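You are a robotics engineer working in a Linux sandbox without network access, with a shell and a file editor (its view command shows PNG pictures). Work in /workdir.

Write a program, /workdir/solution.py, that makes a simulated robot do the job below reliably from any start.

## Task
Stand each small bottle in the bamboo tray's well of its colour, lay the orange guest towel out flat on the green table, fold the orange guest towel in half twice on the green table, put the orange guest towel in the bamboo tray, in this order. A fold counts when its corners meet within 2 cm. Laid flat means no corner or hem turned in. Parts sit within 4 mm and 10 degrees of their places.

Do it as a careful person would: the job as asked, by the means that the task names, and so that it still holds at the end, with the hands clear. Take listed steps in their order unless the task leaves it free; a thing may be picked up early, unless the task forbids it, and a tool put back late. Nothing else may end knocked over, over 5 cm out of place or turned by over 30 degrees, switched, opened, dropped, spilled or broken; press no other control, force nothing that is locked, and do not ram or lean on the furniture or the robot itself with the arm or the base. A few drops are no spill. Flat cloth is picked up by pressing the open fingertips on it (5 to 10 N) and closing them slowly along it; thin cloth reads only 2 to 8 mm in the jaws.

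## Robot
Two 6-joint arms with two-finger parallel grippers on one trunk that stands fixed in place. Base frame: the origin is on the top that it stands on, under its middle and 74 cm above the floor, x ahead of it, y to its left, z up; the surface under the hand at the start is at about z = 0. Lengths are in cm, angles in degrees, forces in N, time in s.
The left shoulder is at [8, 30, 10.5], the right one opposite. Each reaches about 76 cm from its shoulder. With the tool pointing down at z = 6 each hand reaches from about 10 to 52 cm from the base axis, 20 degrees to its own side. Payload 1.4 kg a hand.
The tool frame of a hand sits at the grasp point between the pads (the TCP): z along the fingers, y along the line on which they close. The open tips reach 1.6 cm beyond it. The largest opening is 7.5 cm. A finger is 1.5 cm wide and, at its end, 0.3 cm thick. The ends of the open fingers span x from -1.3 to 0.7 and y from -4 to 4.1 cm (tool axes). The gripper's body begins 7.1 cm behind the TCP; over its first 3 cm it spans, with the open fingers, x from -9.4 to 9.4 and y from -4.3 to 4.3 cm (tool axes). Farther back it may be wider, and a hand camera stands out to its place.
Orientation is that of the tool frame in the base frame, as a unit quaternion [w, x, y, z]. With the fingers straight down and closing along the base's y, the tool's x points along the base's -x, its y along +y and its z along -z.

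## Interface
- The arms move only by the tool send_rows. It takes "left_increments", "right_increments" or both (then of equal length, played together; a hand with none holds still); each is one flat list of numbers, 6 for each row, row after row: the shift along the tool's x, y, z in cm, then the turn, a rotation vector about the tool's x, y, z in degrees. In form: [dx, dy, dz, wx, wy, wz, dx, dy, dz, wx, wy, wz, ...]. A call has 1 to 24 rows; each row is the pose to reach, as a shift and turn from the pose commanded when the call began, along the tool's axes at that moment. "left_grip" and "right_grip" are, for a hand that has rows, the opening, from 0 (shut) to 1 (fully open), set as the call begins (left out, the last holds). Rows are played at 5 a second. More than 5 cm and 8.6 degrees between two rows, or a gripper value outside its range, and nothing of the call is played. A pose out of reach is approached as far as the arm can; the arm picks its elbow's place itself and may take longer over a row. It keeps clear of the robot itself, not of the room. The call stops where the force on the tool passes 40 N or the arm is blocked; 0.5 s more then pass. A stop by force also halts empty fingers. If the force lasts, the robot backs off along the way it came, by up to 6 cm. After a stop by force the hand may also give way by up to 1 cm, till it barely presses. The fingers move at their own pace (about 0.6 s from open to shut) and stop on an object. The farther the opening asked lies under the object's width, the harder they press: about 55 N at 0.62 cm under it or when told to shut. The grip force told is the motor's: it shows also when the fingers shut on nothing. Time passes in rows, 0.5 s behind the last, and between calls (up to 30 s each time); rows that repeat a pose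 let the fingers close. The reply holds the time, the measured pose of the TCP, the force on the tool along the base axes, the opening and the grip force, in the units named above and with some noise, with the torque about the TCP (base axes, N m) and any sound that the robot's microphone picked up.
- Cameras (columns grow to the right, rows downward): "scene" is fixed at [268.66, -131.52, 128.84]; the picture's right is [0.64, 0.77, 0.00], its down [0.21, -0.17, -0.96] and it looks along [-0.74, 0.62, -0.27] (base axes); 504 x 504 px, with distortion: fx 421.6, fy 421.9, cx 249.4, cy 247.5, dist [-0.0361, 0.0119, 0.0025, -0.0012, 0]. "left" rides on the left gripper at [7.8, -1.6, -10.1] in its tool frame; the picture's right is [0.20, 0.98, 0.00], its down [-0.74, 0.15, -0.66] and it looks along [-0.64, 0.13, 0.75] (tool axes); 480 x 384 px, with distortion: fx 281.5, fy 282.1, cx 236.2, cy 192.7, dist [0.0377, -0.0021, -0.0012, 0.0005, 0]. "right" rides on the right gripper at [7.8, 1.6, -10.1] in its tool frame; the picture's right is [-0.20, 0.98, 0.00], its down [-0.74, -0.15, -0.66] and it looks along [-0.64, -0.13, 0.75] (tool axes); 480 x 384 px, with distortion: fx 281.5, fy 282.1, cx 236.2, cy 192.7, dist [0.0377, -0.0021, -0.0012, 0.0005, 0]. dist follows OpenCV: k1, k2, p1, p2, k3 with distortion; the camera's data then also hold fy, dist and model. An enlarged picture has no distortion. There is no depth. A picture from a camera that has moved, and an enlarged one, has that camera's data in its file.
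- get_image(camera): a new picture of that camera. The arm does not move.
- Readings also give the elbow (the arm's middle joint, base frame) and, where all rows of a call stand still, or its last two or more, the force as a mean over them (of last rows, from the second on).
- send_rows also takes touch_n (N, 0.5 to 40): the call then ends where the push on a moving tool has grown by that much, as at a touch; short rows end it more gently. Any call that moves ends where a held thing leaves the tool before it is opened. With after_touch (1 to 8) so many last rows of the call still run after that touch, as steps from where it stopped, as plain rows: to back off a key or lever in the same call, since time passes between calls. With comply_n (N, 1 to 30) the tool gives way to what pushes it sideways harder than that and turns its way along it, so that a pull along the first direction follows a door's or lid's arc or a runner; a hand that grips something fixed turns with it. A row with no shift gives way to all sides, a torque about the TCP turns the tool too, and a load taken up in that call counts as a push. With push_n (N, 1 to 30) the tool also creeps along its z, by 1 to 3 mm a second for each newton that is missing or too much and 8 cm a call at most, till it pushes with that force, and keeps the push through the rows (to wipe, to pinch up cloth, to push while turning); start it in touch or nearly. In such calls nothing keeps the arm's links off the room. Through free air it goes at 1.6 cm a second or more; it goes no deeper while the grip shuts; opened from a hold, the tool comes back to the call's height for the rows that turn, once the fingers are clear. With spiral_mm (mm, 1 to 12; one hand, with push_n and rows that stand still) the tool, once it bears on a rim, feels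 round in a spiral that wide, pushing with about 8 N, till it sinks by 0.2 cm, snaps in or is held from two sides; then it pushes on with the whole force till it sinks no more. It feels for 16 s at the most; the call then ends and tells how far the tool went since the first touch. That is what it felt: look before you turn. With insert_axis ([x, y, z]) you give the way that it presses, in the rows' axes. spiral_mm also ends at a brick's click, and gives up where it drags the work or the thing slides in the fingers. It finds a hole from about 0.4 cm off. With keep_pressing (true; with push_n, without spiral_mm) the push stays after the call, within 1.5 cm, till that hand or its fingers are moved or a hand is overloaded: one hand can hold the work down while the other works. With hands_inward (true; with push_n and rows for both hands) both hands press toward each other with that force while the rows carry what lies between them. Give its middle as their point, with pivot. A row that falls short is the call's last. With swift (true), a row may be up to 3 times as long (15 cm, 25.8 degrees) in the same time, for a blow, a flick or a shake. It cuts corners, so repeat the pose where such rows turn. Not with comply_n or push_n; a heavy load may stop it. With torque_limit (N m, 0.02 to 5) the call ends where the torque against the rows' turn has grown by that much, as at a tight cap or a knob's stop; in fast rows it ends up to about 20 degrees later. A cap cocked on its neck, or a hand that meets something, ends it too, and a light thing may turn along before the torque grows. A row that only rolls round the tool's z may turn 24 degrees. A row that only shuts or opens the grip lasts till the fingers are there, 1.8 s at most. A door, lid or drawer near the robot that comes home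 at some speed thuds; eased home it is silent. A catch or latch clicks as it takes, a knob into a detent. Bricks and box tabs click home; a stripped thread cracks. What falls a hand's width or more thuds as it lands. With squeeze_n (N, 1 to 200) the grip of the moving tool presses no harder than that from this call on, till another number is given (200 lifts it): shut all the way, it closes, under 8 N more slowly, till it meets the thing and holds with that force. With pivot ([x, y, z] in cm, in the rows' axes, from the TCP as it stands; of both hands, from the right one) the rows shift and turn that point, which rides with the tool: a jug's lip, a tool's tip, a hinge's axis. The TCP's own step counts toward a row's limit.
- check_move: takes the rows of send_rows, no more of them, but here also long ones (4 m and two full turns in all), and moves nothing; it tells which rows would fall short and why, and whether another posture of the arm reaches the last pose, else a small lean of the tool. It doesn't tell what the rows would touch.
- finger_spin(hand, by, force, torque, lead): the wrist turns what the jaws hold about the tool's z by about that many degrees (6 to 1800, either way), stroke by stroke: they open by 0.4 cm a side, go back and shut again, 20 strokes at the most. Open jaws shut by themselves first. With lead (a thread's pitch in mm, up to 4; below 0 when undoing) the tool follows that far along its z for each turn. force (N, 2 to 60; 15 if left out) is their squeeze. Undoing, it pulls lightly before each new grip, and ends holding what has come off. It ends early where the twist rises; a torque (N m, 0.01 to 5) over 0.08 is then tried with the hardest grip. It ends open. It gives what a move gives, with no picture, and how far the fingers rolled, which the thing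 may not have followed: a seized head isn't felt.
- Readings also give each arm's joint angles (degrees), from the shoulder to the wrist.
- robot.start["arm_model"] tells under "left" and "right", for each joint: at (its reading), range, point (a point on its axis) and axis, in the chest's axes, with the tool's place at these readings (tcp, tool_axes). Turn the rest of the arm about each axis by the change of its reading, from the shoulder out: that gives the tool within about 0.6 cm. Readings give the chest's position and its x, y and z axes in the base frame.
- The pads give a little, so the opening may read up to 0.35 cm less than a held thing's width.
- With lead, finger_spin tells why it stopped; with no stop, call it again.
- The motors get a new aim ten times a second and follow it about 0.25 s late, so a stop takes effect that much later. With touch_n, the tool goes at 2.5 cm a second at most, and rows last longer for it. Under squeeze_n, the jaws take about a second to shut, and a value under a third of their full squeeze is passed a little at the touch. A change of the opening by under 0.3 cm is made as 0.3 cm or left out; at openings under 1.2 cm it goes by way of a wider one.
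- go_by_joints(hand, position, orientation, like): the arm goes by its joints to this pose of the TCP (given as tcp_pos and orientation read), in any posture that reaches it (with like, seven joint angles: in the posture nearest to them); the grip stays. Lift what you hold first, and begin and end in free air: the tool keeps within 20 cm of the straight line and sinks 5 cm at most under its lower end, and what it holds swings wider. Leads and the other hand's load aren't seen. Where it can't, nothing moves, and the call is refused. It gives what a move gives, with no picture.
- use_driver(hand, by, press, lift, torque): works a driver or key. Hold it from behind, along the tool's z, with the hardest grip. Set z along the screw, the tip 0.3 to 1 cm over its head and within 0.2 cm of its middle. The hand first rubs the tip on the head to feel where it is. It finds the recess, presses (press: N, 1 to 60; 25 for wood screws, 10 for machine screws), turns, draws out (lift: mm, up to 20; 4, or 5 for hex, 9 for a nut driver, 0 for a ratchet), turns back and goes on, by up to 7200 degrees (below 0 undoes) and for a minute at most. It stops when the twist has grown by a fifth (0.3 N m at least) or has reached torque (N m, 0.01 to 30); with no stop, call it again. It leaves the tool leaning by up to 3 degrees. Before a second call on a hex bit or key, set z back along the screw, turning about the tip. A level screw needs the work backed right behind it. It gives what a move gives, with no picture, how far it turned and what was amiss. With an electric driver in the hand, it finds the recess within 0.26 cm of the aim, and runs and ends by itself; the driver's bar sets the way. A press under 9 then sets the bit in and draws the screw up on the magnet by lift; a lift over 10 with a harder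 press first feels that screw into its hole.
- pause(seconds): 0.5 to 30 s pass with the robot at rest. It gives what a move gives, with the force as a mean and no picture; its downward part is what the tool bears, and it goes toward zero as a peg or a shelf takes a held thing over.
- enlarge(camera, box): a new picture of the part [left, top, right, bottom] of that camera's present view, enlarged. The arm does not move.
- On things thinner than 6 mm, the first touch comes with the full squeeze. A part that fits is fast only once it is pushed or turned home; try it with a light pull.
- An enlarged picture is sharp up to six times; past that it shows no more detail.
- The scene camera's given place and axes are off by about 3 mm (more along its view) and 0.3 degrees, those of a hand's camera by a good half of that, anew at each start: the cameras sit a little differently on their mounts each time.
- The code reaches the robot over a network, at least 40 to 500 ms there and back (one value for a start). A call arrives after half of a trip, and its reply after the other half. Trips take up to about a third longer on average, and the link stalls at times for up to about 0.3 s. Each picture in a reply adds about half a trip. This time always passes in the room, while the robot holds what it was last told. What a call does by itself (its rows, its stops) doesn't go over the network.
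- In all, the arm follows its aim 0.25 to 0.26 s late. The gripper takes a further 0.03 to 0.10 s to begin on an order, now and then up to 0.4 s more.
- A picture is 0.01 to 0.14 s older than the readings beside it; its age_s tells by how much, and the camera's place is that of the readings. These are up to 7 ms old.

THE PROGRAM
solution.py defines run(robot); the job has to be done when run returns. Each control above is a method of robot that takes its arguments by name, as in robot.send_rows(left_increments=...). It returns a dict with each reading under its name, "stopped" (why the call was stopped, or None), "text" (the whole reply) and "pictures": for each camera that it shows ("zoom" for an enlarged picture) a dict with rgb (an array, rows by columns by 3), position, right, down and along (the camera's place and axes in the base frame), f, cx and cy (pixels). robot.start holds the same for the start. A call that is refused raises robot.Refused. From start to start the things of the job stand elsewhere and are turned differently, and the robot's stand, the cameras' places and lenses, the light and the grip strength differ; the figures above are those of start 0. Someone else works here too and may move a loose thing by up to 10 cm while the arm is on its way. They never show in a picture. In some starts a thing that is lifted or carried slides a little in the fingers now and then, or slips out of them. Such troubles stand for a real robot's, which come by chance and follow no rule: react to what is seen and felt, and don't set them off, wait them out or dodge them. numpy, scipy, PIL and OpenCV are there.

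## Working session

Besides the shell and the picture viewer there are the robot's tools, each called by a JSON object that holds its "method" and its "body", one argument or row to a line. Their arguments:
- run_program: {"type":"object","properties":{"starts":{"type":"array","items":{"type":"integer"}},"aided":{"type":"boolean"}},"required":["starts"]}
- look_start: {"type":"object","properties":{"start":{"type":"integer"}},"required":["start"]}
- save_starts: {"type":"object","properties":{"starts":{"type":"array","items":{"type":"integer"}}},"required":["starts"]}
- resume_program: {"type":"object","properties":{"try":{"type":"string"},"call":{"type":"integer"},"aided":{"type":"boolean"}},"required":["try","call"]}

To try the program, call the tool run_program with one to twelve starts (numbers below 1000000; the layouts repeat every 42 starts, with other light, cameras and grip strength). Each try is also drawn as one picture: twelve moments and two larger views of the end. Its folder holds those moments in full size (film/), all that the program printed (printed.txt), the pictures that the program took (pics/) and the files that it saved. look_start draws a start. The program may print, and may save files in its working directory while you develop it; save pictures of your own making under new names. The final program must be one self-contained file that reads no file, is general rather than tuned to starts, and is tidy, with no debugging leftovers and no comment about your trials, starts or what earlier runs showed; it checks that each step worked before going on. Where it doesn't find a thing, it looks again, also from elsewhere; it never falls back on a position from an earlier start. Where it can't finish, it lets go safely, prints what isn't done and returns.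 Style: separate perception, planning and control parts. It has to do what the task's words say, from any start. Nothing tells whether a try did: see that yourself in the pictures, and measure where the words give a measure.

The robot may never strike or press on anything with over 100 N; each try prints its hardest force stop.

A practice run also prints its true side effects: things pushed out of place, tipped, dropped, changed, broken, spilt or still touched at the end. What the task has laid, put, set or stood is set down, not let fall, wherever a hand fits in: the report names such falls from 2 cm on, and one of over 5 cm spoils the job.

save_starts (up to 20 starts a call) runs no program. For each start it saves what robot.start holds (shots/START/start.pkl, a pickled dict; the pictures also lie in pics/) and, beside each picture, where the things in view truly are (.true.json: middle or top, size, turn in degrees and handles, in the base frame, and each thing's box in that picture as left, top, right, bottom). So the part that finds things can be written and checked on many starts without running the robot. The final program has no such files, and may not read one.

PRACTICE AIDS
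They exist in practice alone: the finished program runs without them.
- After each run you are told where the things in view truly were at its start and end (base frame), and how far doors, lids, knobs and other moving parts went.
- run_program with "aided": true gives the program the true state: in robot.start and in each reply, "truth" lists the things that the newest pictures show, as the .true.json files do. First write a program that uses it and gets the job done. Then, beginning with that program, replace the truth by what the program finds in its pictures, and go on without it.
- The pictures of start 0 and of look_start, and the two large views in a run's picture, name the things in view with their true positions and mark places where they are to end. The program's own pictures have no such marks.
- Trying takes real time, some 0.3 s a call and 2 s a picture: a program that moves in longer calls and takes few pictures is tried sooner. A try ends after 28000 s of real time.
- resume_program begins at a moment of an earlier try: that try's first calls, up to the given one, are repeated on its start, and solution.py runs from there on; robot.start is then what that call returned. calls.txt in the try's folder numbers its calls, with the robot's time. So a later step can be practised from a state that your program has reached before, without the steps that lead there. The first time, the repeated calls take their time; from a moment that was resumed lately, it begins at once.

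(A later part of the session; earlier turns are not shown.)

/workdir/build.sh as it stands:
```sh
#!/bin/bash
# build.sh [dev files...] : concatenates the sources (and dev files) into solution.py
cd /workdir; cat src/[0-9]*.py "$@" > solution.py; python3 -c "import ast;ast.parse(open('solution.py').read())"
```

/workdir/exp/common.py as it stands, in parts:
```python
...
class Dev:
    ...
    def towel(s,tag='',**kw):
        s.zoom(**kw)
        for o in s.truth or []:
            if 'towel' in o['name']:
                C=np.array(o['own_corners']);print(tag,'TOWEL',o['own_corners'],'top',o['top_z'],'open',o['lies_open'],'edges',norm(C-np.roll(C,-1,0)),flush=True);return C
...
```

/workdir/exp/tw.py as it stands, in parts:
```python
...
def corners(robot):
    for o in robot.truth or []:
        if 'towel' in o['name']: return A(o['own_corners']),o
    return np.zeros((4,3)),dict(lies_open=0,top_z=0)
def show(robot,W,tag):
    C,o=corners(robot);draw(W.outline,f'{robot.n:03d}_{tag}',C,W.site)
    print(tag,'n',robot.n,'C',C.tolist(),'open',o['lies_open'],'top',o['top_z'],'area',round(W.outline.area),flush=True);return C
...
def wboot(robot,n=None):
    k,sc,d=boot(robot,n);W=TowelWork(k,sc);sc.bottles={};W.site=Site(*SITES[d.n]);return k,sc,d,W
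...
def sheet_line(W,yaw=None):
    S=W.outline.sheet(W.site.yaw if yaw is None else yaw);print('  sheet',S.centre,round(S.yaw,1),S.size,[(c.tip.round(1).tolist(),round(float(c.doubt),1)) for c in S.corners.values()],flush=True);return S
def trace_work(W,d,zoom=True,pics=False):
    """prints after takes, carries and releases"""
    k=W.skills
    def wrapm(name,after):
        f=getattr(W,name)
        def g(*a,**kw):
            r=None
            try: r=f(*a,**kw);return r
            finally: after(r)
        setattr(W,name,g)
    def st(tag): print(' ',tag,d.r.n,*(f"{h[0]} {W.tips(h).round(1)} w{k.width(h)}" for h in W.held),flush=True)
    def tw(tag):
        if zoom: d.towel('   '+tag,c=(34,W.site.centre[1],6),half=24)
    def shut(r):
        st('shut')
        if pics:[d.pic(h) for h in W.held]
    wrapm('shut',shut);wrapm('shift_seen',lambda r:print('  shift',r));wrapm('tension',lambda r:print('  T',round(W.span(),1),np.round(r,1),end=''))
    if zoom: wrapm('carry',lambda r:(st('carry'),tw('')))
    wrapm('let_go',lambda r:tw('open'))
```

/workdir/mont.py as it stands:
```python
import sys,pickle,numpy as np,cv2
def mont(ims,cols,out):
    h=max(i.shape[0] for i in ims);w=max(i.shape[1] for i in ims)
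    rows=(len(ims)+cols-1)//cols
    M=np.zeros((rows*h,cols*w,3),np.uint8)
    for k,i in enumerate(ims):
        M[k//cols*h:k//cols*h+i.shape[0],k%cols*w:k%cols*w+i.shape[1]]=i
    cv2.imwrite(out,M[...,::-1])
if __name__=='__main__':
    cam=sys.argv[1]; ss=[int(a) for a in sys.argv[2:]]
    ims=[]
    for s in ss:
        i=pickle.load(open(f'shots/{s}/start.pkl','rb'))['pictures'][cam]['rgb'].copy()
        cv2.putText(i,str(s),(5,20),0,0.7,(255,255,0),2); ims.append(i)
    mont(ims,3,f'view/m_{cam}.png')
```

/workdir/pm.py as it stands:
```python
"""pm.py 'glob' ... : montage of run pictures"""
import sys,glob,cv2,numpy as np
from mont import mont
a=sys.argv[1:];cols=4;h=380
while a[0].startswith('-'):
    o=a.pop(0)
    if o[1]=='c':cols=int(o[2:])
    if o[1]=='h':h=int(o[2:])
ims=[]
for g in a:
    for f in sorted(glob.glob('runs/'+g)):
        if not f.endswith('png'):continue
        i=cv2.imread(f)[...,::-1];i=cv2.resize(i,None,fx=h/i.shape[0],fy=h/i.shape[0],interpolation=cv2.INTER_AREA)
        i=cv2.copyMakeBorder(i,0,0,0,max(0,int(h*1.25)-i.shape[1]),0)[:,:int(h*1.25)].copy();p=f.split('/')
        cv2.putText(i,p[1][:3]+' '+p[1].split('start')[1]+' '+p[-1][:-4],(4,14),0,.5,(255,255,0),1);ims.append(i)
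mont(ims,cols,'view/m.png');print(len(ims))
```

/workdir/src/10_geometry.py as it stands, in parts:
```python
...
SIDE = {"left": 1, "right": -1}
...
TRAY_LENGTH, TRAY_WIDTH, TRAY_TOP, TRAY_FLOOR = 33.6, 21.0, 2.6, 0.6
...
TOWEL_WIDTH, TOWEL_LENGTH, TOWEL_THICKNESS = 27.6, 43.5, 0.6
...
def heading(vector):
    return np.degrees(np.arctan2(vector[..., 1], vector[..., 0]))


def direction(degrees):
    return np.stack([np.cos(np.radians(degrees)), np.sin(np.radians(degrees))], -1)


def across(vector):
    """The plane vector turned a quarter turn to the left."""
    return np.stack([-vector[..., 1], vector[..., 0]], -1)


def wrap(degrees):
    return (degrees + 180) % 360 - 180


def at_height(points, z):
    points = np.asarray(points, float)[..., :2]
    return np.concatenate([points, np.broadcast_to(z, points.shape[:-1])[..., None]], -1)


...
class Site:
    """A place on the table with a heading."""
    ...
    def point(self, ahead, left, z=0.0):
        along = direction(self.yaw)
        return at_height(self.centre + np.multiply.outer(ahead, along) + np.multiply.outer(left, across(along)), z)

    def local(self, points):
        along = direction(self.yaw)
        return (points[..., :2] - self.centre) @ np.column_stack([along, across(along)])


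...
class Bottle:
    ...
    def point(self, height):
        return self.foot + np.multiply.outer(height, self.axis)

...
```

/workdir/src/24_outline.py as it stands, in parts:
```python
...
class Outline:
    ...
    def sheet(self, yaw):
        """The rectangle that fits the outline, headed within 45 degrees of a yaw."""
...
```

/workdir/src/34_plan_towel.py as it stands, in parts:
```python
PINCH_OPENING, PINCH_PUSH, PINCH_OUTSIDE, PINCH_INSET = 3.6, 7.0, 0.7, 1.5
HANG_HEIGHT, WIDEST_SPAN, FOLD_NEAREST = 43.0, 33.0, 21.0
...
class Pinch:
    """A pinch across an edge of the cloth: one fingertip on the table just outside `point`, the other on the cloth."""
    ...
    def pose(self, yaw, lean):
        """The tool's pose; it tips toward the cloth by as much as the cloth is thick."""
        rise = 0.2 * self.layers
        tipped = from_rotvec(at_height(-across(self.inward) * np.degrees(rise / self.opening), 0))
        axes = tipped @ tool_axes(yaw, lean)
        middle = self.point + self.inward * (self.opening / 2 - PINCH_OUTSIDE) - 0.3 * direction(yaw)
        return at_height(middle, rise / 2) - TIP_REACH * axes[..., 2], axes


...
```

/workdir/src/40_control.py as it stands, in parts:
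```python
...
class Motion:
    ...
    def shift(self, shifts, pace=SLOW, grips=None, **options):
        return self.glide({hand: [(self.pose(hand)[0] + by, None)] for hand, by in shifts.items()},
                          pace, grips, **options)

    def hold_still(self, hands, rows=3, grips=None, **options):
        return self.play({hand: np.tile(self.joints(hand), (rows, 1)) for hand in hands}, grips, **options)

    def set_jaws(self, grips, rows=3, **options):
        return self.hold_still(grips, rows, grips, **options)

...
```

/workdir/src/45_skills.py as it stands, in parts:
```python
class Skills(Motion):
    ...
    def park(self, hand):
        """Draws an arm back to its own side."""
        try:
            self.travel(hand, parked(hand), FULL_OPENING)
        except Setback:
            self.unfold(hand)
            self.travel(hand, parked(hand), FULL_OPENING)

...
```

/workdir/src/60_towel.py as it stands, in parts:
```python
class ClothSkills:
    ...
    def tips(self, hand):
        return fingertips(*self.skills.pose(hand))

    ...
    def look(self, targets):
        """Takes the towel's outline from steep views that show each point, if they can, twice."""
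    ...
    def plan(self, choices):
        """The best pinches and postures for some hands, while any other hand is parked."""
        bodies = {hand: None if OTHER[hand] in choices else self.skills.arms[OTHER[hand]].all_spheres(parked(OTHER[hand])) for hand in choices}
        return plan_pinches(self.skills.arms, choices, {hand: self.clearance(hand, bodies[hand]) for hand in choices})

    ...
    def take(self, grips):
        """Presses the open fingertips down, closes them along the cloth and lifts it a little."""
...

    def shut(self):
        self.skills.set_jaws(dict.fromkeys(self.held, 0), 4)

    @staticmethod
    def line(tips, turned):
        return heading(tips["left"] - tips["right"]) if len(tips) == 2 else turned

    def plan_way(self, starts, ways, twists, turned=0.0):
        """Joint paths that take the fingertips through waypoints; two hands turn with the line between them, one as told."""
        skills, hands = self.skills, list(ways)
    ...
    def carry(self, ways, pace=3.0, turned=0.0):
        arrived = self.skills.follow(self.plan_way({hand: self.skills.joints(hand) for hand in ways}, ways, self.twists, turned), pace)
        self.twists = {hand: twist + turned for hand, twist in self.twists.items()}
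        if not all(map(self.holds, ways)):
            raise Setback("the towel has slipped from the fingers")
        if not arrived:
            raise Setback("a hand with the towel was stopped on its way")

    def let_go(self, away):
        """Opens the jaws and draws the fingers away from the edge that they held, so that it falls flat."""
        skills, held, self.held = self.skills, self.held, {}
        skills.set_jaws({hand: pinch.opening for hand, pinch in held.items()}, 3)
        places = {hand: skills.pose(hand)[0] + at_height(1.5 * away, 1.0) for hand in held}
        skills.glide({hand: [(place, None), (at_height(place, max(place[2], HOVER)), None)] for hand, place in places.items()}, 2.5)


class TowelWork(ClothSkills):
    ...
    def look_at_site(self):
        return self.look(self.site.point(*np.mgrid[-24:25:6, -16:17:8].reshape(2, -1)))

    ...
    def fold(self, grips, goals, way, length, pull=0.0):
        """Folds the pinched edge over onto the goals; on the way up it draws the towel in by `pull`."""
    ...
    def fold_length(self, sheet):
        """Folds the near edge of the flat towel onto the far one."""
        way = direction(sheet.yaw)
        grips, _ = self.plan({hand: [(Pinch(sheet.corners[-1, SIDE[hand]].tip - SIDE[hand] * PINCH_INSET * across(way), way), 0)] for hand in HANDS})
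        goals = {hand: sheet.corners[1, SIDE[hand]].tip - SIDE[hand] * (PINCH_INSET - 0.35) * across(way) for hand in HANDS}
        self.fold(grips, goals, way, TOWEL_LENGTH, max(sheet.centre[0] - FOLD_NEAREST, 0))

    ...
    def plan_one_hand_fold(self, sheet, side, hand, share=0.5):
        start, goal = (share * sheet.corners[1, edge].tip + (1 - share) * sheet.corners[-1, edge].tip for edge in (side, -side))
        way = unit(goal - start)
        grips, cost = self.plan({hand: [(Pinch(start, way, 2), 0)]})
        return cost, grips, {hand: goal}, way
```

View /workdir/view/m.png

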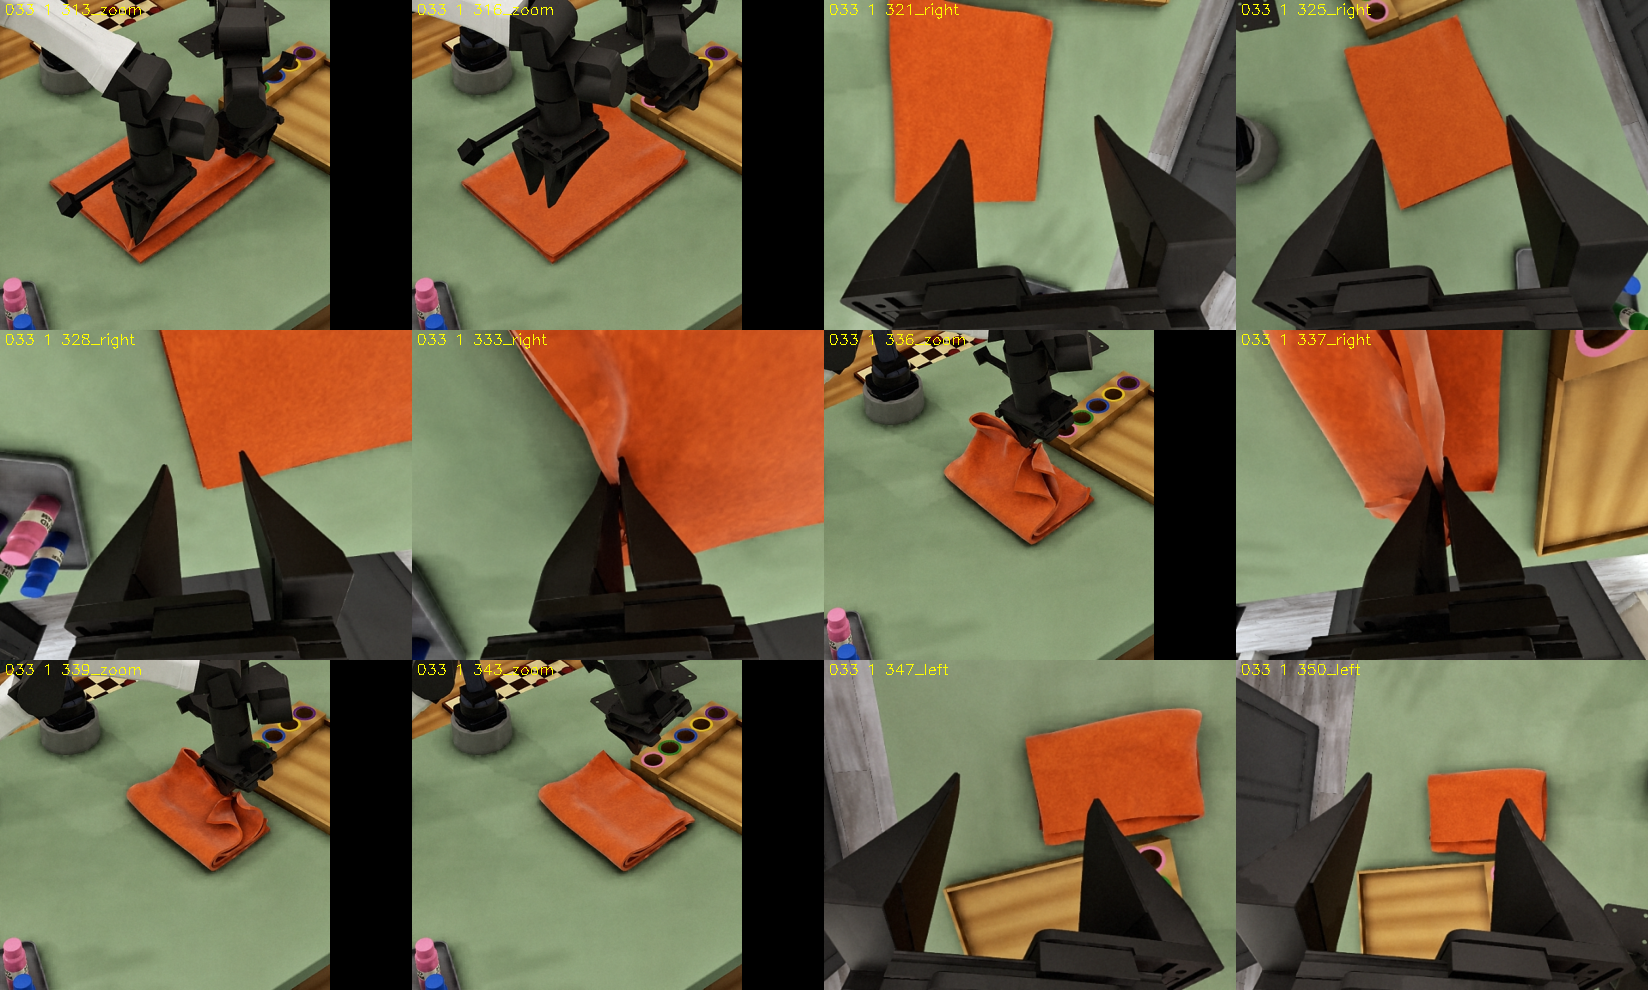

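```bash
cd /workdir && cat >> src/60_towel.py <<'E'

    def stow(self, sheet, end, hand):
        """Takes the folded towel by one of its short sides and lays it into the tray's bed."""
        outward, half = end * direction(sheet.yaw), sheet.size[0] / 2
        pinch = Pinch((sheet.corners[end, 1].tip + sheet.corners[end, -1].tip) / 2, -outward, 4)
        self.take(self.plan({hand: [(pinch, 0)]})[0])
        tray = self.scene.tray
        bed = Site(tray.bed, heading(tray.along * np.sign(tray.along @ outward)))
        high, last = 2 * half + 3, half - pinch.flap
        self.carry({hand: [at_height(sheet.centre, high), bed.point(0, 0, high), bed.point(-half, 0, high)]}, 2.0,
                   wrap(bed.yaw - heading(outward)))
        self.skills.hold_still([hand], 3)
        self.carry({hand: [bed.point(1 - half, 0, high - 5), bed.point(last - 3, 0, 6.5), bed.point(last, 0, TRAY_FLOOR + 2.2)]}, 1.5)
        self.let_go(direction(bed.yaw))
E
cat > exp/e14.py <<'E'
@guarded
def run(robot):
    k,sc,d,W=wboot(robot,1);trace_work(W,d,pics=True,cy=17);print(sc.tray.bed,sc.tray.along)
    o=W.look(W.site.point(*np.mgrid[-18:13:6,-4:17:5].reshape(2,-1)));S=sheet_line(W)
    W.stow(S,1,'left')
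    k.park('left');d.towel(c=(38,28,2),half=18)
    o=W.look(Site(sc.tray.bed,heading(sc.tray.along)).point(*np.mgrid[-12:13:6,-8:9:4].reshape(2,-1)));show(robot,W,'tray');S=sheet_line(W)
E
python3 - <<'E'
p='/workdir/exp/tw.py';s=open(p).read()
s=s.replace("def trace_work(W,d,zoom=True,pics=False):","def trace_work(W,d,zoom=True,pics=False,cy=None):").replace("c=(34,W.site.centre[1],6),half=24","c=(34,W.site.centre[1] if cy is None else cy,6),half=24")
open(p,'w').write(s)
E
./build.sh exp/common.py exp/tw.py exp/e14.py
```

```text
(no output)
```

{"method": "resume_program", "body": {
  "try": "033_start1",
  "call": 303,
  "aided": true
}}

```text
start 1: the program ran to its end; ended at 580 s after 36 calls; force stops 0; side effects: none; picture: runs/034_start1/film.png
truly, at the start (base frame, cm): bamboo tray middle [37.5, 28.3, 1.3], turned 102.0 degrees; small hand cream bottle middle [42.3, -31.2, 4.3], turned 75.0 degrees; small bath foam bottle middle [49.6, -39.6, 4.3], turned 75.0 degrees; small shower gel bottle middle [48.3, -32.8, 4.3], turned 75.0 degrees; small sun lotion bottle middle [37.7, -36.3, 4.3], turned 75.0 degrees; small pillow mist bottle middle [43.7, -38.0, 4.3], turned 75.0 degrees; orange guest towel middle [40.5, -7.4, 2.0], its own corners [[37.7, -16.3, 0.3], [45.3, -4.3, 0.3], [49.2, 0.9, 2.8], [32.4, -15.0, 0.3]], 27% lying open; green table top [28.0, -5.0, 0.0], turned 90.0 degrees; bamboo tray top [40.2, 28.8, 0.6], turned 102.0 degrees; small grey tray middle [44.5, -35.0, 0.7], turned 75.0 degrees
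truly, at the end (base frame, cm): bamboo tray middle [37.5, 28.3, 1.3], turned 102.0 degrees; small hand cream bottle middle [42.3, -31.2, 4.3], turned 75.0 degrees; small bath foam bottle middle [49.6, -39.6, 4.3], turned 75.0 degrees; small shower gel bottle middle [48.3, -32.8, 4.3], turned 75.0 degrees; small sun lotion bottle middle [37.7, -36.3, 4.3], turned 75.0 degrees; small pillow mist bottle middle [43.7, -38.0, 4.3], turned 75.0 degrees; orange guest towel middle [40.0, 27.8, 2.0], its own corners [[49.6, 37.7, 1.1], [50.1, 35.6, 3.0], [49.1, 23.7, 0.9], [49.7, 36.1, 0.9]], 29% lying open; green table top [28.0, -5.0, 0.0], turned 90.0 degrees; bamboo tray top [40.2, 28.8, 0.6], turned 102.0 degrees; small grey tray middle [44.5, -35.0, 0.7], turned 75.0 degrees
[40.23 28.89] [0.98 0.2 ]
  sheet [29.91  6.68] 5.5 [22.13 14.84] [([39.8, 15.4], 2.2), ([42.1, -0.1], 1.6), ([18.5, 12.7], 1.5), ([19.3, -1.3], 1.6)]
  shift [-0.1  0. ]
  shut 15 l [37.9  8.1  0.9] w1.52
  carry 19 l [29.5 26.7 25.2] w1.45
    TOWEL [[28.3, 33.4, 26.0], [24.2, 29.2, 27.0], [34.1, 18.2, 12.7], [32.4, 29.5, 25.8]] top 28.0 open 0.13 edges [ 5.95 20.58 17.38  5.66]
  carry 22 l [47.4 30.4  2.9] w1.47
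    TOWEL [[48.4, 36.9, 5.0], [46.3, 34.6, 7.3], [49.1, 23.8, 1.2], [49.5, 33.7, 1.2]] top 7.3 open 0.28 edges [ 3.87 12.72  9.91  5.09]
   open TOWEL [[49.6, 37.7, 1.1], [50.1, 35.6, 3.0], [49.1, 23.7, 0.9], [49.7, 36.1, 0.9]] top 5.4 open 0.29 edges [ 2.88 12.13 12.41  1.62]
 TOWEL [[49.6, 37.7, 1.1], [50.1, 35.6, 3.0], [49.1, 23.7, 0.9], [49.7, 36.1, 0.9]] top 5.4 open 0.29 edges [ 2.88 12.13 12.41  1.62]
tray n 36 C [[49.6, 37.7, 1.1], [50.1, 35.6, 3.0], [49.1, 23.7, 0.9], [49.7, 36.1, 0.9]] open 0.29 top 5.4 area 491
  sheet [40.24 28.09] 13.4 [26.62 19.1 ] [([51.6, 41.0], 9.0), ([54.7, 21.6], 9.0), ([24.7, 33.8], 9.0), ([30.0, 16.0], 9.0)]
```

```bash
cd /workdir; python3 pm.py -c4 -h330 '034_start1/pics/3[5-9]*.png' '034_start1/pics/o_*.png'
```

```text
11
```

View /workdir/view/m.png

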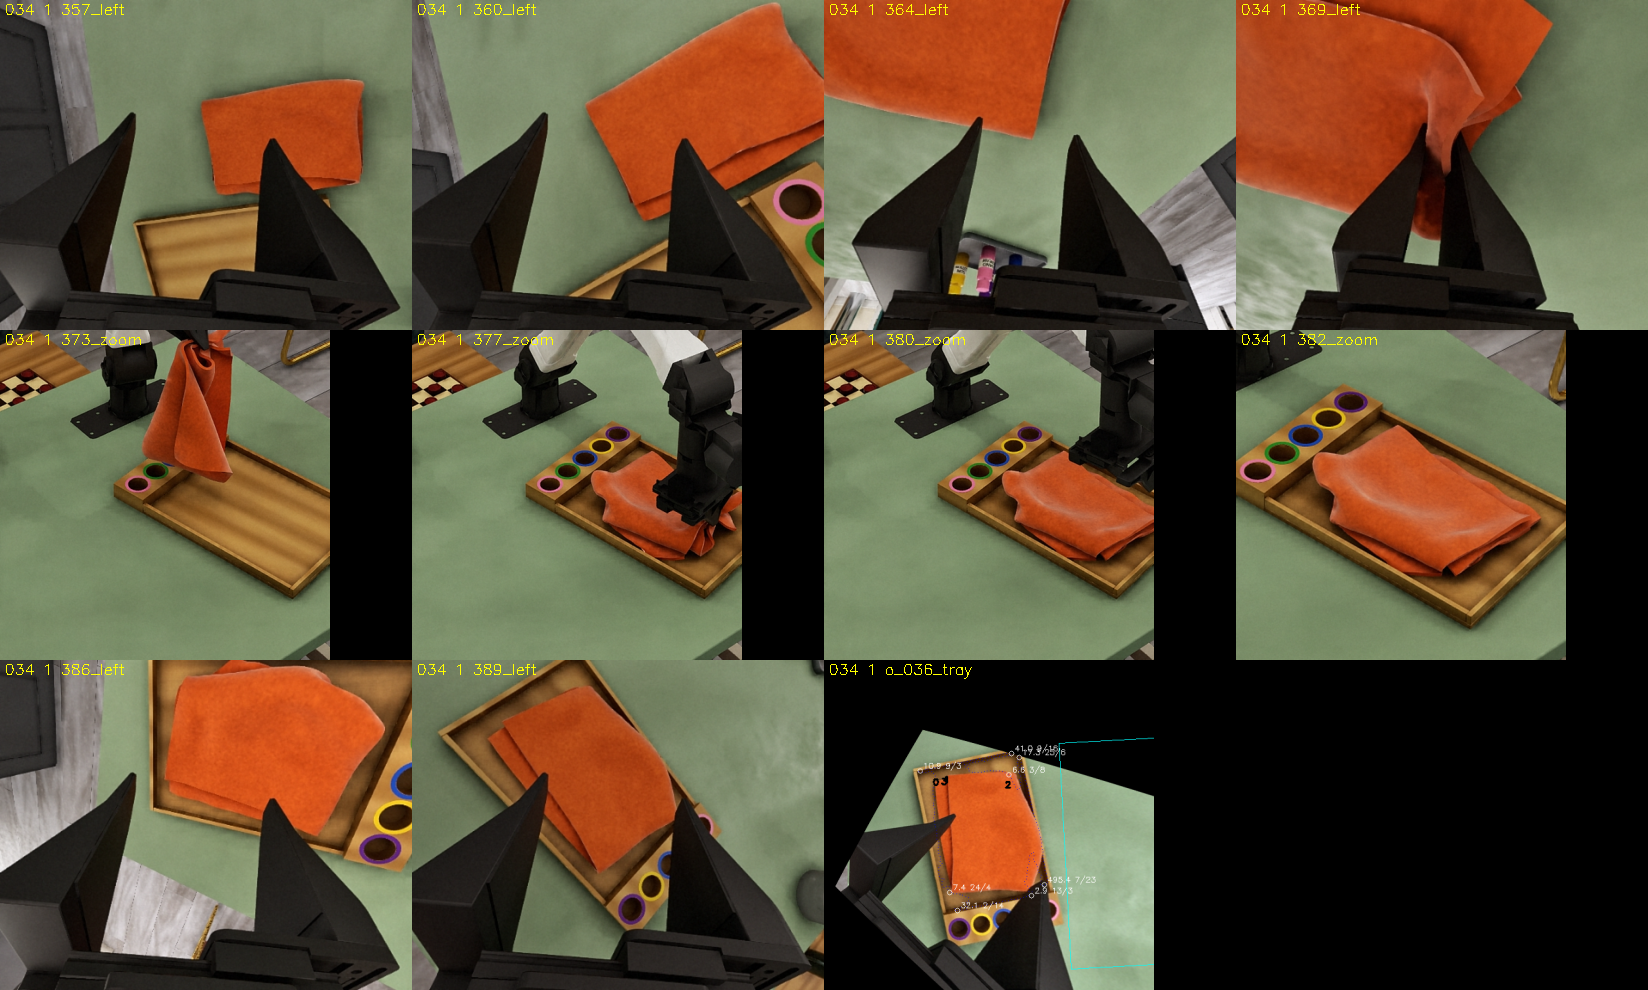

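```bash
cd /workdir && python3 - <<'E'
p='src/60_towel.py';s=open(p).read()
a=s.index('    def stow(')
s=s[:a]+'''    def stow(self, sheet, side, hand):
        """Takes the folded towel by its closed long side and lays it into the tray's bed."""
        outward, half = side * across(direction(sheet.yaw)), sheet.size[1] / 2
        pinch = Pinch((sheet.corners[1, side].tip + sheet.corners[-1, side].tip) / 2, -outward, 4)
        self.take(self.plan({hand: [(pinch, 0)]})[0])
        tray = self.scene.tray
        bed = Site(tray.bed, heading(across(tray.along) * np.sign(across(tray.along) @ outward)))
        high, last = 2 * half + 3, half - pinch.flap
        self.carry({hand: [at_height(sheet.centre, high), bed.point(-half, 0, high)]}, 2.0, wrap(bed.yaw - heading(outward)))
        self.skills.hold_still([hand], 3)
        self.carry({hand: [bed.point(1 - half, 0, high - 5), bed.point(last - 3, 0, 6.5), bed.point(last, 0, TRAY_FLOOR + 2.2)]}, 1.5)
        self.let_go(direction(bed.yaw))
'''
open(p,'w').write(s)
p='src/34_plan_towel.py';s=open(p).read()
s=s.replace("rise = 0.2 * self.layers","rise = 0.4 * self.layers - 0.2")
open(p,'w').write(s)
E
sed -i "s/W.stow(S,1,'left')/W.stow(S,-1,'left')/" exp/e14.py; ./build.sh exp/common.py exp/tw.py exp/e14.py
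```

```text
(no output)
```

{"method": "resume_program", "body": {
  "try": "033_start1",
  "call": 303,
  "aided": true
}}

```text
start 1: the program ran to its end; ended at 575 s after 36 calls; force stops 0; side effects: none; picture: runs/035_start1/film.png
truly, at the start (base frame, cm): bamboo tray middle [37.5, 28.3, 1.3], turned 102.0 degrees; small hand cream bottle middle [42.3, -31.2, 4.3], turned 75.0 degrees; small bath foam bottle middle [49.6, -39.6, 4.3], turned 75.0 degrees; small shower gel bottle middle [48.3, -32.8, 4.3], turned 75.0 degrees; small sun lotion bottle middle [37.7, -36.3, 4.3], turned 75.0 degrees; small pillow mist bottle middle [43.7, -38.0, 4.3], turned 75.0 degrees; orange guest towel middle [40.5, -7.4, 2.0], its own corners [[37.7, -16.3, 0.3], [45.3, -4.3, 0.3], [49.2, 0.9, 2.8], [32.4, -15.0, 0.3]], 27% lying open; green table top [28.0, -5.0, 0.0], turned 90.0 degrees; bamboo tray top [40.2, 28.8, 0.6], turned 102.0 degrees; small grey tray middle [44.5, -35.0, 0.7], turned 75.0 degrees
truly, at the end (base frame, cm): bamboo tray middle [37.5, 28.3, 1.3], turned 102.0 degrees; small hand cream bottle middle [42.3, -31.2, 4.3], turned 75.0 degrees; small bath foam bottle middle [49.6, -39.6, 4.3], turned 75.0 degrees; small shower gel bottle middle [48.3, -32.8, 4.3], turned 75.0 degrees; small sun lotion bottle middle [37.7, -36.3, 4.3], turned 75.0 degrees; small pillow mist bottle middle [43.7, -38.0, 4.3], turned 75.0 degrees; orange guest towel middle [41.3, 29.1, 2.1], its own corners [[49.4, 38.7, 1.0], [49.4, 36.1, 4.3], [47.5, 31.0, 0.9], [50.5, 36.6, 1.8]], 27% lying open; green table top [28.0, -5.0, 0.0], turned 90.0 degrees; bamboo tray top [40.2, 28.8, 0.6], turned 102.0 degrees; small grey tray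 middle [44.5, -35.0, 0.7], turned 75.0 degrees
[40.23 28.89] [0.98 0.2 ]
  sheet [29.88  6.52] 5.5 [22.16 14.68] [([39.8, 15.5], 1.5), ([42.1, -0.2], 2.1), ([18.7, 12.2], 2.4), ([19.1, -1.3], 0.9)]
  shift [0.6 0.4]
  shut 15 l [30.5  1.8  1.2] w1.01
  carry 19 l [38.4 36.  17.7] w0.88
    TOWEL [[45.4, 39.7, 5.2], [45.8, 41.7, 9.1], [43.5, 34.9, 5.4], [46.2, 38.3, 6.6]] top 20.6 open 0.13 edges [4.4  8.08 4.5  2.14]
  carry 22 l [41.5 25.1  3. ] w0.88
    TOWEL [[49.3, 38.6, 1.2], [49.3, 36.0, 4.3], [47.3, 31.0, 0.9], [50.4, 36.5, 2.0]] top 5.4 open 0.24 edges [4.05 6.37 6.41 2.5 ]
   open TOWEL [[49.4, 38.7, 1.0], [49.4, 36.1, 4.3], [47.5, 31.0, 0.9], [50.5, 36.6, 1.8]] top 4.9 open 0.27 edges [4.2  6.42 6.42 2.5 ]
 TOWEL [[49.4, 38.7, 1.0], [49.4, 36.1, 4.3], [47.5, 31.0, 0.9], [50.5, 36.6, 1.8]] top 4.9 open 0.27 edges [4.2  6.42 6.42 2.5 ]
tray n 36 C [[49.4, 38.7, 1.0], [49.4, 36.1, 4.3], [47.5, 31.0, 0.9], [50.5, 36.6, 1.8]] open 0.27 top 4.9 area 423
  sheet [41.55 28.04] 10.6 [24.64 18.73] [([51.9, 40.0], 9.0), ([55.3, 21.5], 2.9), ([28.6, 34.6], 3.4), ([30.4, 16.1], 9.0)]
```

```bash
cd /workdir; python3 pm.py -c4 -h300 '035_start1/pics/3[6-9][0-9]*.png'
```

```text
9
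```

View /workdir/view/m.png

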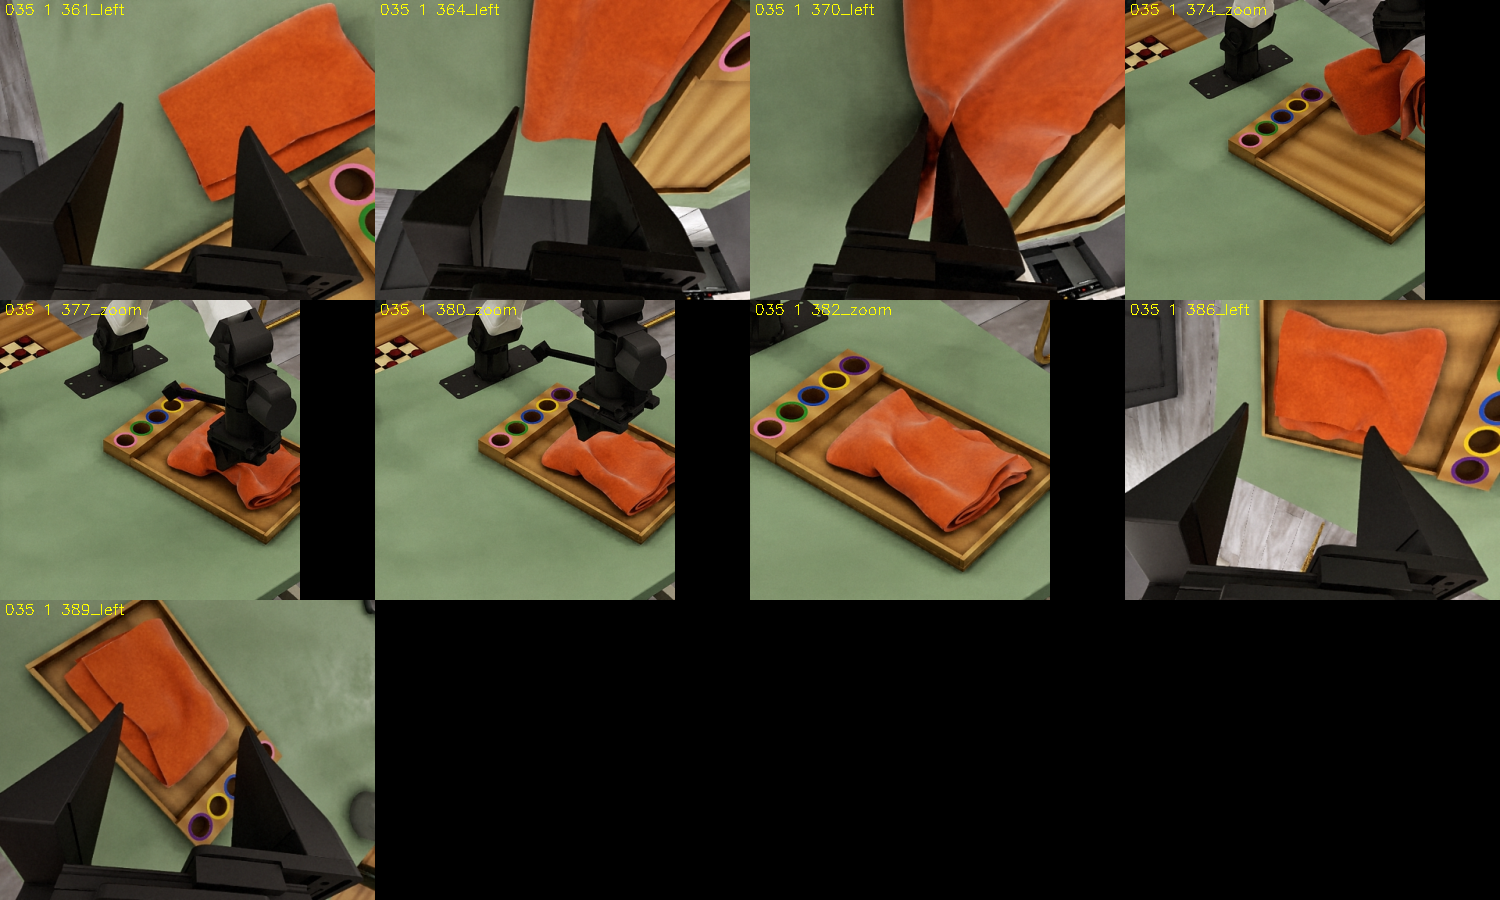

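```bash
cd /workdir && python3 - <<'E'
p='src/60_towel.py';s=open(p).read()
a=s.index('    def stow(')
s=s[:a]+'''    def stow(self, sheet, side, hand):
        """Takes the folded towel by its closed long side and draws it over the tray's rim into the bed."""
        outward, tray = side * across(direction(sheet.yaw)), self.scene.tray
        pinch = Pinch((sheet.corners[1, side].tip + sheet.corners[-1, side].tip) / 2, -outward, 4)
        self.take(self.plan({hand: [(pinch, 0)]})[0])
        bed = Site(tray.bed, heading(across(tray.along) * np.sign(across(tray.along) @ outward)))
        entry, last = max(bed.local(self.tips(hand))[0] + 3, -TRAY_WIDTH), sheet.size[1] / 2 - pinch.flap
        self.carry({hand: [bed.point(entry, 0, 7)]}, 1.5, wrap(bed.yaw - heading(outward)))
        self.carry({hand: [bed.point(-TRAY_WIDTH / 2, 0, 8), bed.point(last - 3, 0, 7), bed.point(last, 0, TRAY_FLOOR + 2.0)]}, 1.5)
        self.let_go(direction(bed.yaw))
'''
s=s.replace('''    def shut(self):
        self.skills.set_jaws(dict.fromkeys(self.held, 0), 4)
''','''    def shut(self):
        """On several layers the hand follows the closing jaws, so that the finger on the cloth does not drag the top one."""
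        skills = self.skills
        for hand, pinch in self.held.items():
            openings = np.linspace(pinch.opening, 0.5 * pinch.layers, 4)
            for before, after in zip(openings, openings[1:]) if pinch.layers > 1 else ():
                skills.shift({hand: at_height(pinch.inward * (before - after) / 2, 0)}, grips={hand: after if after > openings[-1] else 0})
        skills.set_jaws(dict.fromkeys(self.held, 0), 4)
''')
s=s.replace("goals = {hand: sheet.corners[1, SIDE[hand]].tip - SIDE[hand] * (PINCH_INSET - 0.35) * across(way)","goals = {hand: sheet.corners[1, SIDE[hand]].tip - (SIDE[hand] * (PINCH_INSET - 0.35) + 0.5) * across(way)")
s=s.replace("max(sheet.centre[0] - FOLD_NEAREST, 0))","max(sheet.centre[0] - np.clip(self.scene.tray.bed[0] - TOWEL_LENGTH / 4, FOLD_NEAREST, FOLD_NEAREST + 4), 0.1))")
s=s.replace("return cost, grips, {hand: goal}, way","return cost, grips, {hand: goal - 0.7 * way}, way")
open(p,'w').write(s)
E
cat > exp/e13.py <<'E'
@guarded
def run(robot):
    k,sc,d,W=wboot(robot,1);trace_work(W,d,pics=True,cy=10)
    o=W.look_at_site();S=W.outline.sheet(0)
    W.fold_length(S)
    o=W.look(W.site.point(*np.mgrid[-14:17:6,-16:17:8].reshape(2,-1)));show(robot,W,'fold1');S=sheet_line(W)
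    cost,grips,goals,way=W.plan_one_hand_fold(S,1,'left',0.55);print(cost,grips)
    W.fold(grips,goals,way,TOWEL_WIDTH)
    o=W.look(W.site.point(*np.mgrid[-14:17:6,-17:5:5].reshape(2,-1)));show(robot,W,'fold2');S=sheet_line(W)
    W.stow(S,1,'left')
    k.park('left');d.towel(c=(38,28,2),half=18)
    o=W.look(Site(sc.tray.bed,heading(sc.tray.along)).point(*np.mgrid[-12:13:6,-8:9:4].reshape(2,-1)))
E
./build.sh exp/common.py exp/tw.py exp/e13.py
```

```text
(no output)
```

{"method": "resume_program", "body": {
  "try": "031_start1",
  "call": 239,
  "aided": true
}}

```text
start 1: the program ran to its end; ended at 560 s after 97 calls; force stops 0; side effects: none; picture: runs/036_start1/film.png
truly, at the start (base frame, cm): bamboo tray middle [37.5, 28.3, 1.3], turned 102.0 degrees; small hand cream bottle middle [42.3, -31.2, 4.3], turned 75.0 degrees; small bath foam bottle middle [49.6, -39.6, 4.3], turned 75.0 degrees; small shower gel bottle middle [48.3, -32.8, 4.3], turned 75.0 degrees; small sun lotion bottle middle [37.7, -36.3, 4.3], turned 75.0 degrees; small pillow mist bottle middle [43.7, -38.0, 4.3], turned 75.0 degrees; orange guest towel middle [40.5, -7.4, 2.0], its own corners [[37.7, -16.3, 0.3], [45.3, -4.3, 0.3], [49.2, 0.9, 2.8], [32.4, -15.0, 0.3]], 27% lying open; green table top [28.0, -5.0, 0.0], turned 90.0 degrees; bamboo tray top [40.2, 28.8, 0.6], turned 102.0 degrees; small grey tray middle [44.5, -35.0, 0.7], turned 75.0 degrees
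truly, at the end (base frame, cm): bamboo tray middle [37.5, 28.3, 1.3], turned 102.0 degrees; small hand cream bottle middle [42.3, -31.2, 4.3], turned 75.0 degrees; small bath foam bottle middle [49.6, -39.6, 4.3], turned 75.0 degrees; small shower gel bottle middle [48.3, -32.8, 4.3], turned 75.0 degrees; small sun lotion bottle middle [37.7, -36.3, 4.3], turned 75.0 degrees; small pillow mist bottle middle [43.7, -38.0, 4.3], turned 75.0 degrees; orange guest towel middle [40.8, 27.9, 2.0], its own corners [[51.6, 23.2, 1.4], [51.4, 22.7, 0.9], [50.0, 24.8, 3.5], [52.7, 23.3, 1.1]], 26% lying open; green table top [28.0, -5.0, 0.0], turned 90.0 degrees; bamboo tray top [40.2, 28.8, 0.6], turned 102.0 degrees; small grey tray middle [44.5, -35.0, 0.7], turned 75.0 degrees
 [14.65 27.5  13.04 25.94]
  shift [-12.51  -2.03]
  shift [-12.21  -2.63]
  carry 29 l [40.8 11.9  1.4] w0.29 r [ 44.2 -13.4   1.4] w0.29
    TOWEL [[44.5, -13.7, 2.9], [46.3, -13.3, 0.3], [41.8, 13.8, 0.3], [40.6, 12.3, 1.4]] top 2.9 open 0.48 edges [ 3.19 27.47  2.21 26.33]
   open TOWEL [[46.7, -13.6, 1.0], [46.4, -13.4, 0.3], [41.9, 13.8, 0.3], [42.3, 12.8, 2.7]] top 2.7 open 0.49 edges [ 0.79 27.57  2.63 26.82]
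fold1 n 42 C [[46.7, -13.6, 1.0], [46.4, -13.4, 0.3], [41.9, 13.8, 0.3], [42.3, 12.8, 2.7]] open 0.49 top 2.7 area 609
  sheet [34.29 -1.33] 8.7 [20.65 28.81] [([42.3, 14.1], 1.0), ([46.6, -13.5], 1.2), ([22.1, 11.8], 3.2), ([26.1, -17.7], 3.1)]
16.652034139669254 {'left': (Pinch(point=array([33.21, 13.04]), inward=array([ 0.15, -0.99]), layers=2), array([-29.24,  12.13, 115.6 ,  39.84,  -0.11,  40.26]))}
  shift [ 0.1 -0.5]
  shut 51 l [33.4  9.5  0.5] w0.51
  carry 54 l [36.2 -6.6  8.3] w0.48
    TOWEL [[46.8, -13.4, 1.0], [46.4, -13.3, 0.3], [42.1, -1.4, 5.4], [44.2, -1.7, 6.8]] top 10.2 open 0.28 edges [ 0.81 13.64  2.54 13.32]
  shift [ 0.4 -0.4]
  carry 57 l [ 37.3 -12.2   2.9] w0.48
    TOWEL [[47.1, -13.6, 0.9], [46.7, -13.5, 0.3], [44.2, -7.9, 4.5], [46.7, -10.7, 5.3]] top 6.1 open 0.25 edges [0.73 7.43 3.84 5.28]
   open TOWEL [[47.1, -13.6, 0.8], [46.7, -13.4, 0.3], [45.4, -12.2, 2.8], [48.2, -13.2, 0.3]] top 4.8 open 0.27 edges [0.67 3.06 3.88 1.27]
fold2 n 69 C [[47.1, -13.6, 0.8], [46.7, -13.4, 0.3], [45.4, -12.2, 2.8], [48.2, -13.2, 0.3]] open 0.27 top 4.8 area 318
  sheet [36.07 -8.51] 10.9 [22.07 12.92] [([45.5, 0.4], 0.7), ([48.2, -13.2], 2.5), ([24.2, -4.7], 2.6), ([26.3, -16.6], 1.3)]
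  shift [0. 0.]
STOPPED 75 stopped in row 3 (left hand): the held thing left the tool; the commanded pose is now the 
STOPPED 76 stopped in row 3 (left hand): the held thing left the tool; the commanded pose is now the 
  shut 78 l [35.1 -6.   2.1] w1.23
  carry 81 l [44.5  8.1  7.1] w1.14
    TOWEL [[55.5, 1.9, 0.8], [55.1, 2.0, 0.3], [54.0, 2.9, 2.2], [56.7, 2.0, 0.4]] top 9.5 open 0.2 edges [0.65 2.37 3.37 1.27]
  carry 83 l [39.3 31.4  3.1] w1.14
    TOWEL [[51.3, 23.4, 1.4], [51.2, 22.9, 0.9], [49.5, 24.8, 3.6], [52.5, 23.4, 1.2]] top 6.1 open 0.24 edges [0.71 3.71 4.09 1.22]
   open TOWEL [[51.6, 23.2, 1.4], [51.4, 22.7, 0.9], [50.0, 24.8, 3.5], [52.7, 23.3, 1.1]] top 5.4 open 0.26 edges [0.73 3.62 3.91 1.14]
 TOWEL [[51.6, 23.2, 1.4], [51.4, 22.7, 0.9], [50.0, 24.8, 3.5], [52.7, 23.3, 1.1]] top 5.4 open 0.26 edges [0.73 3.62 3.91 1.14]
```

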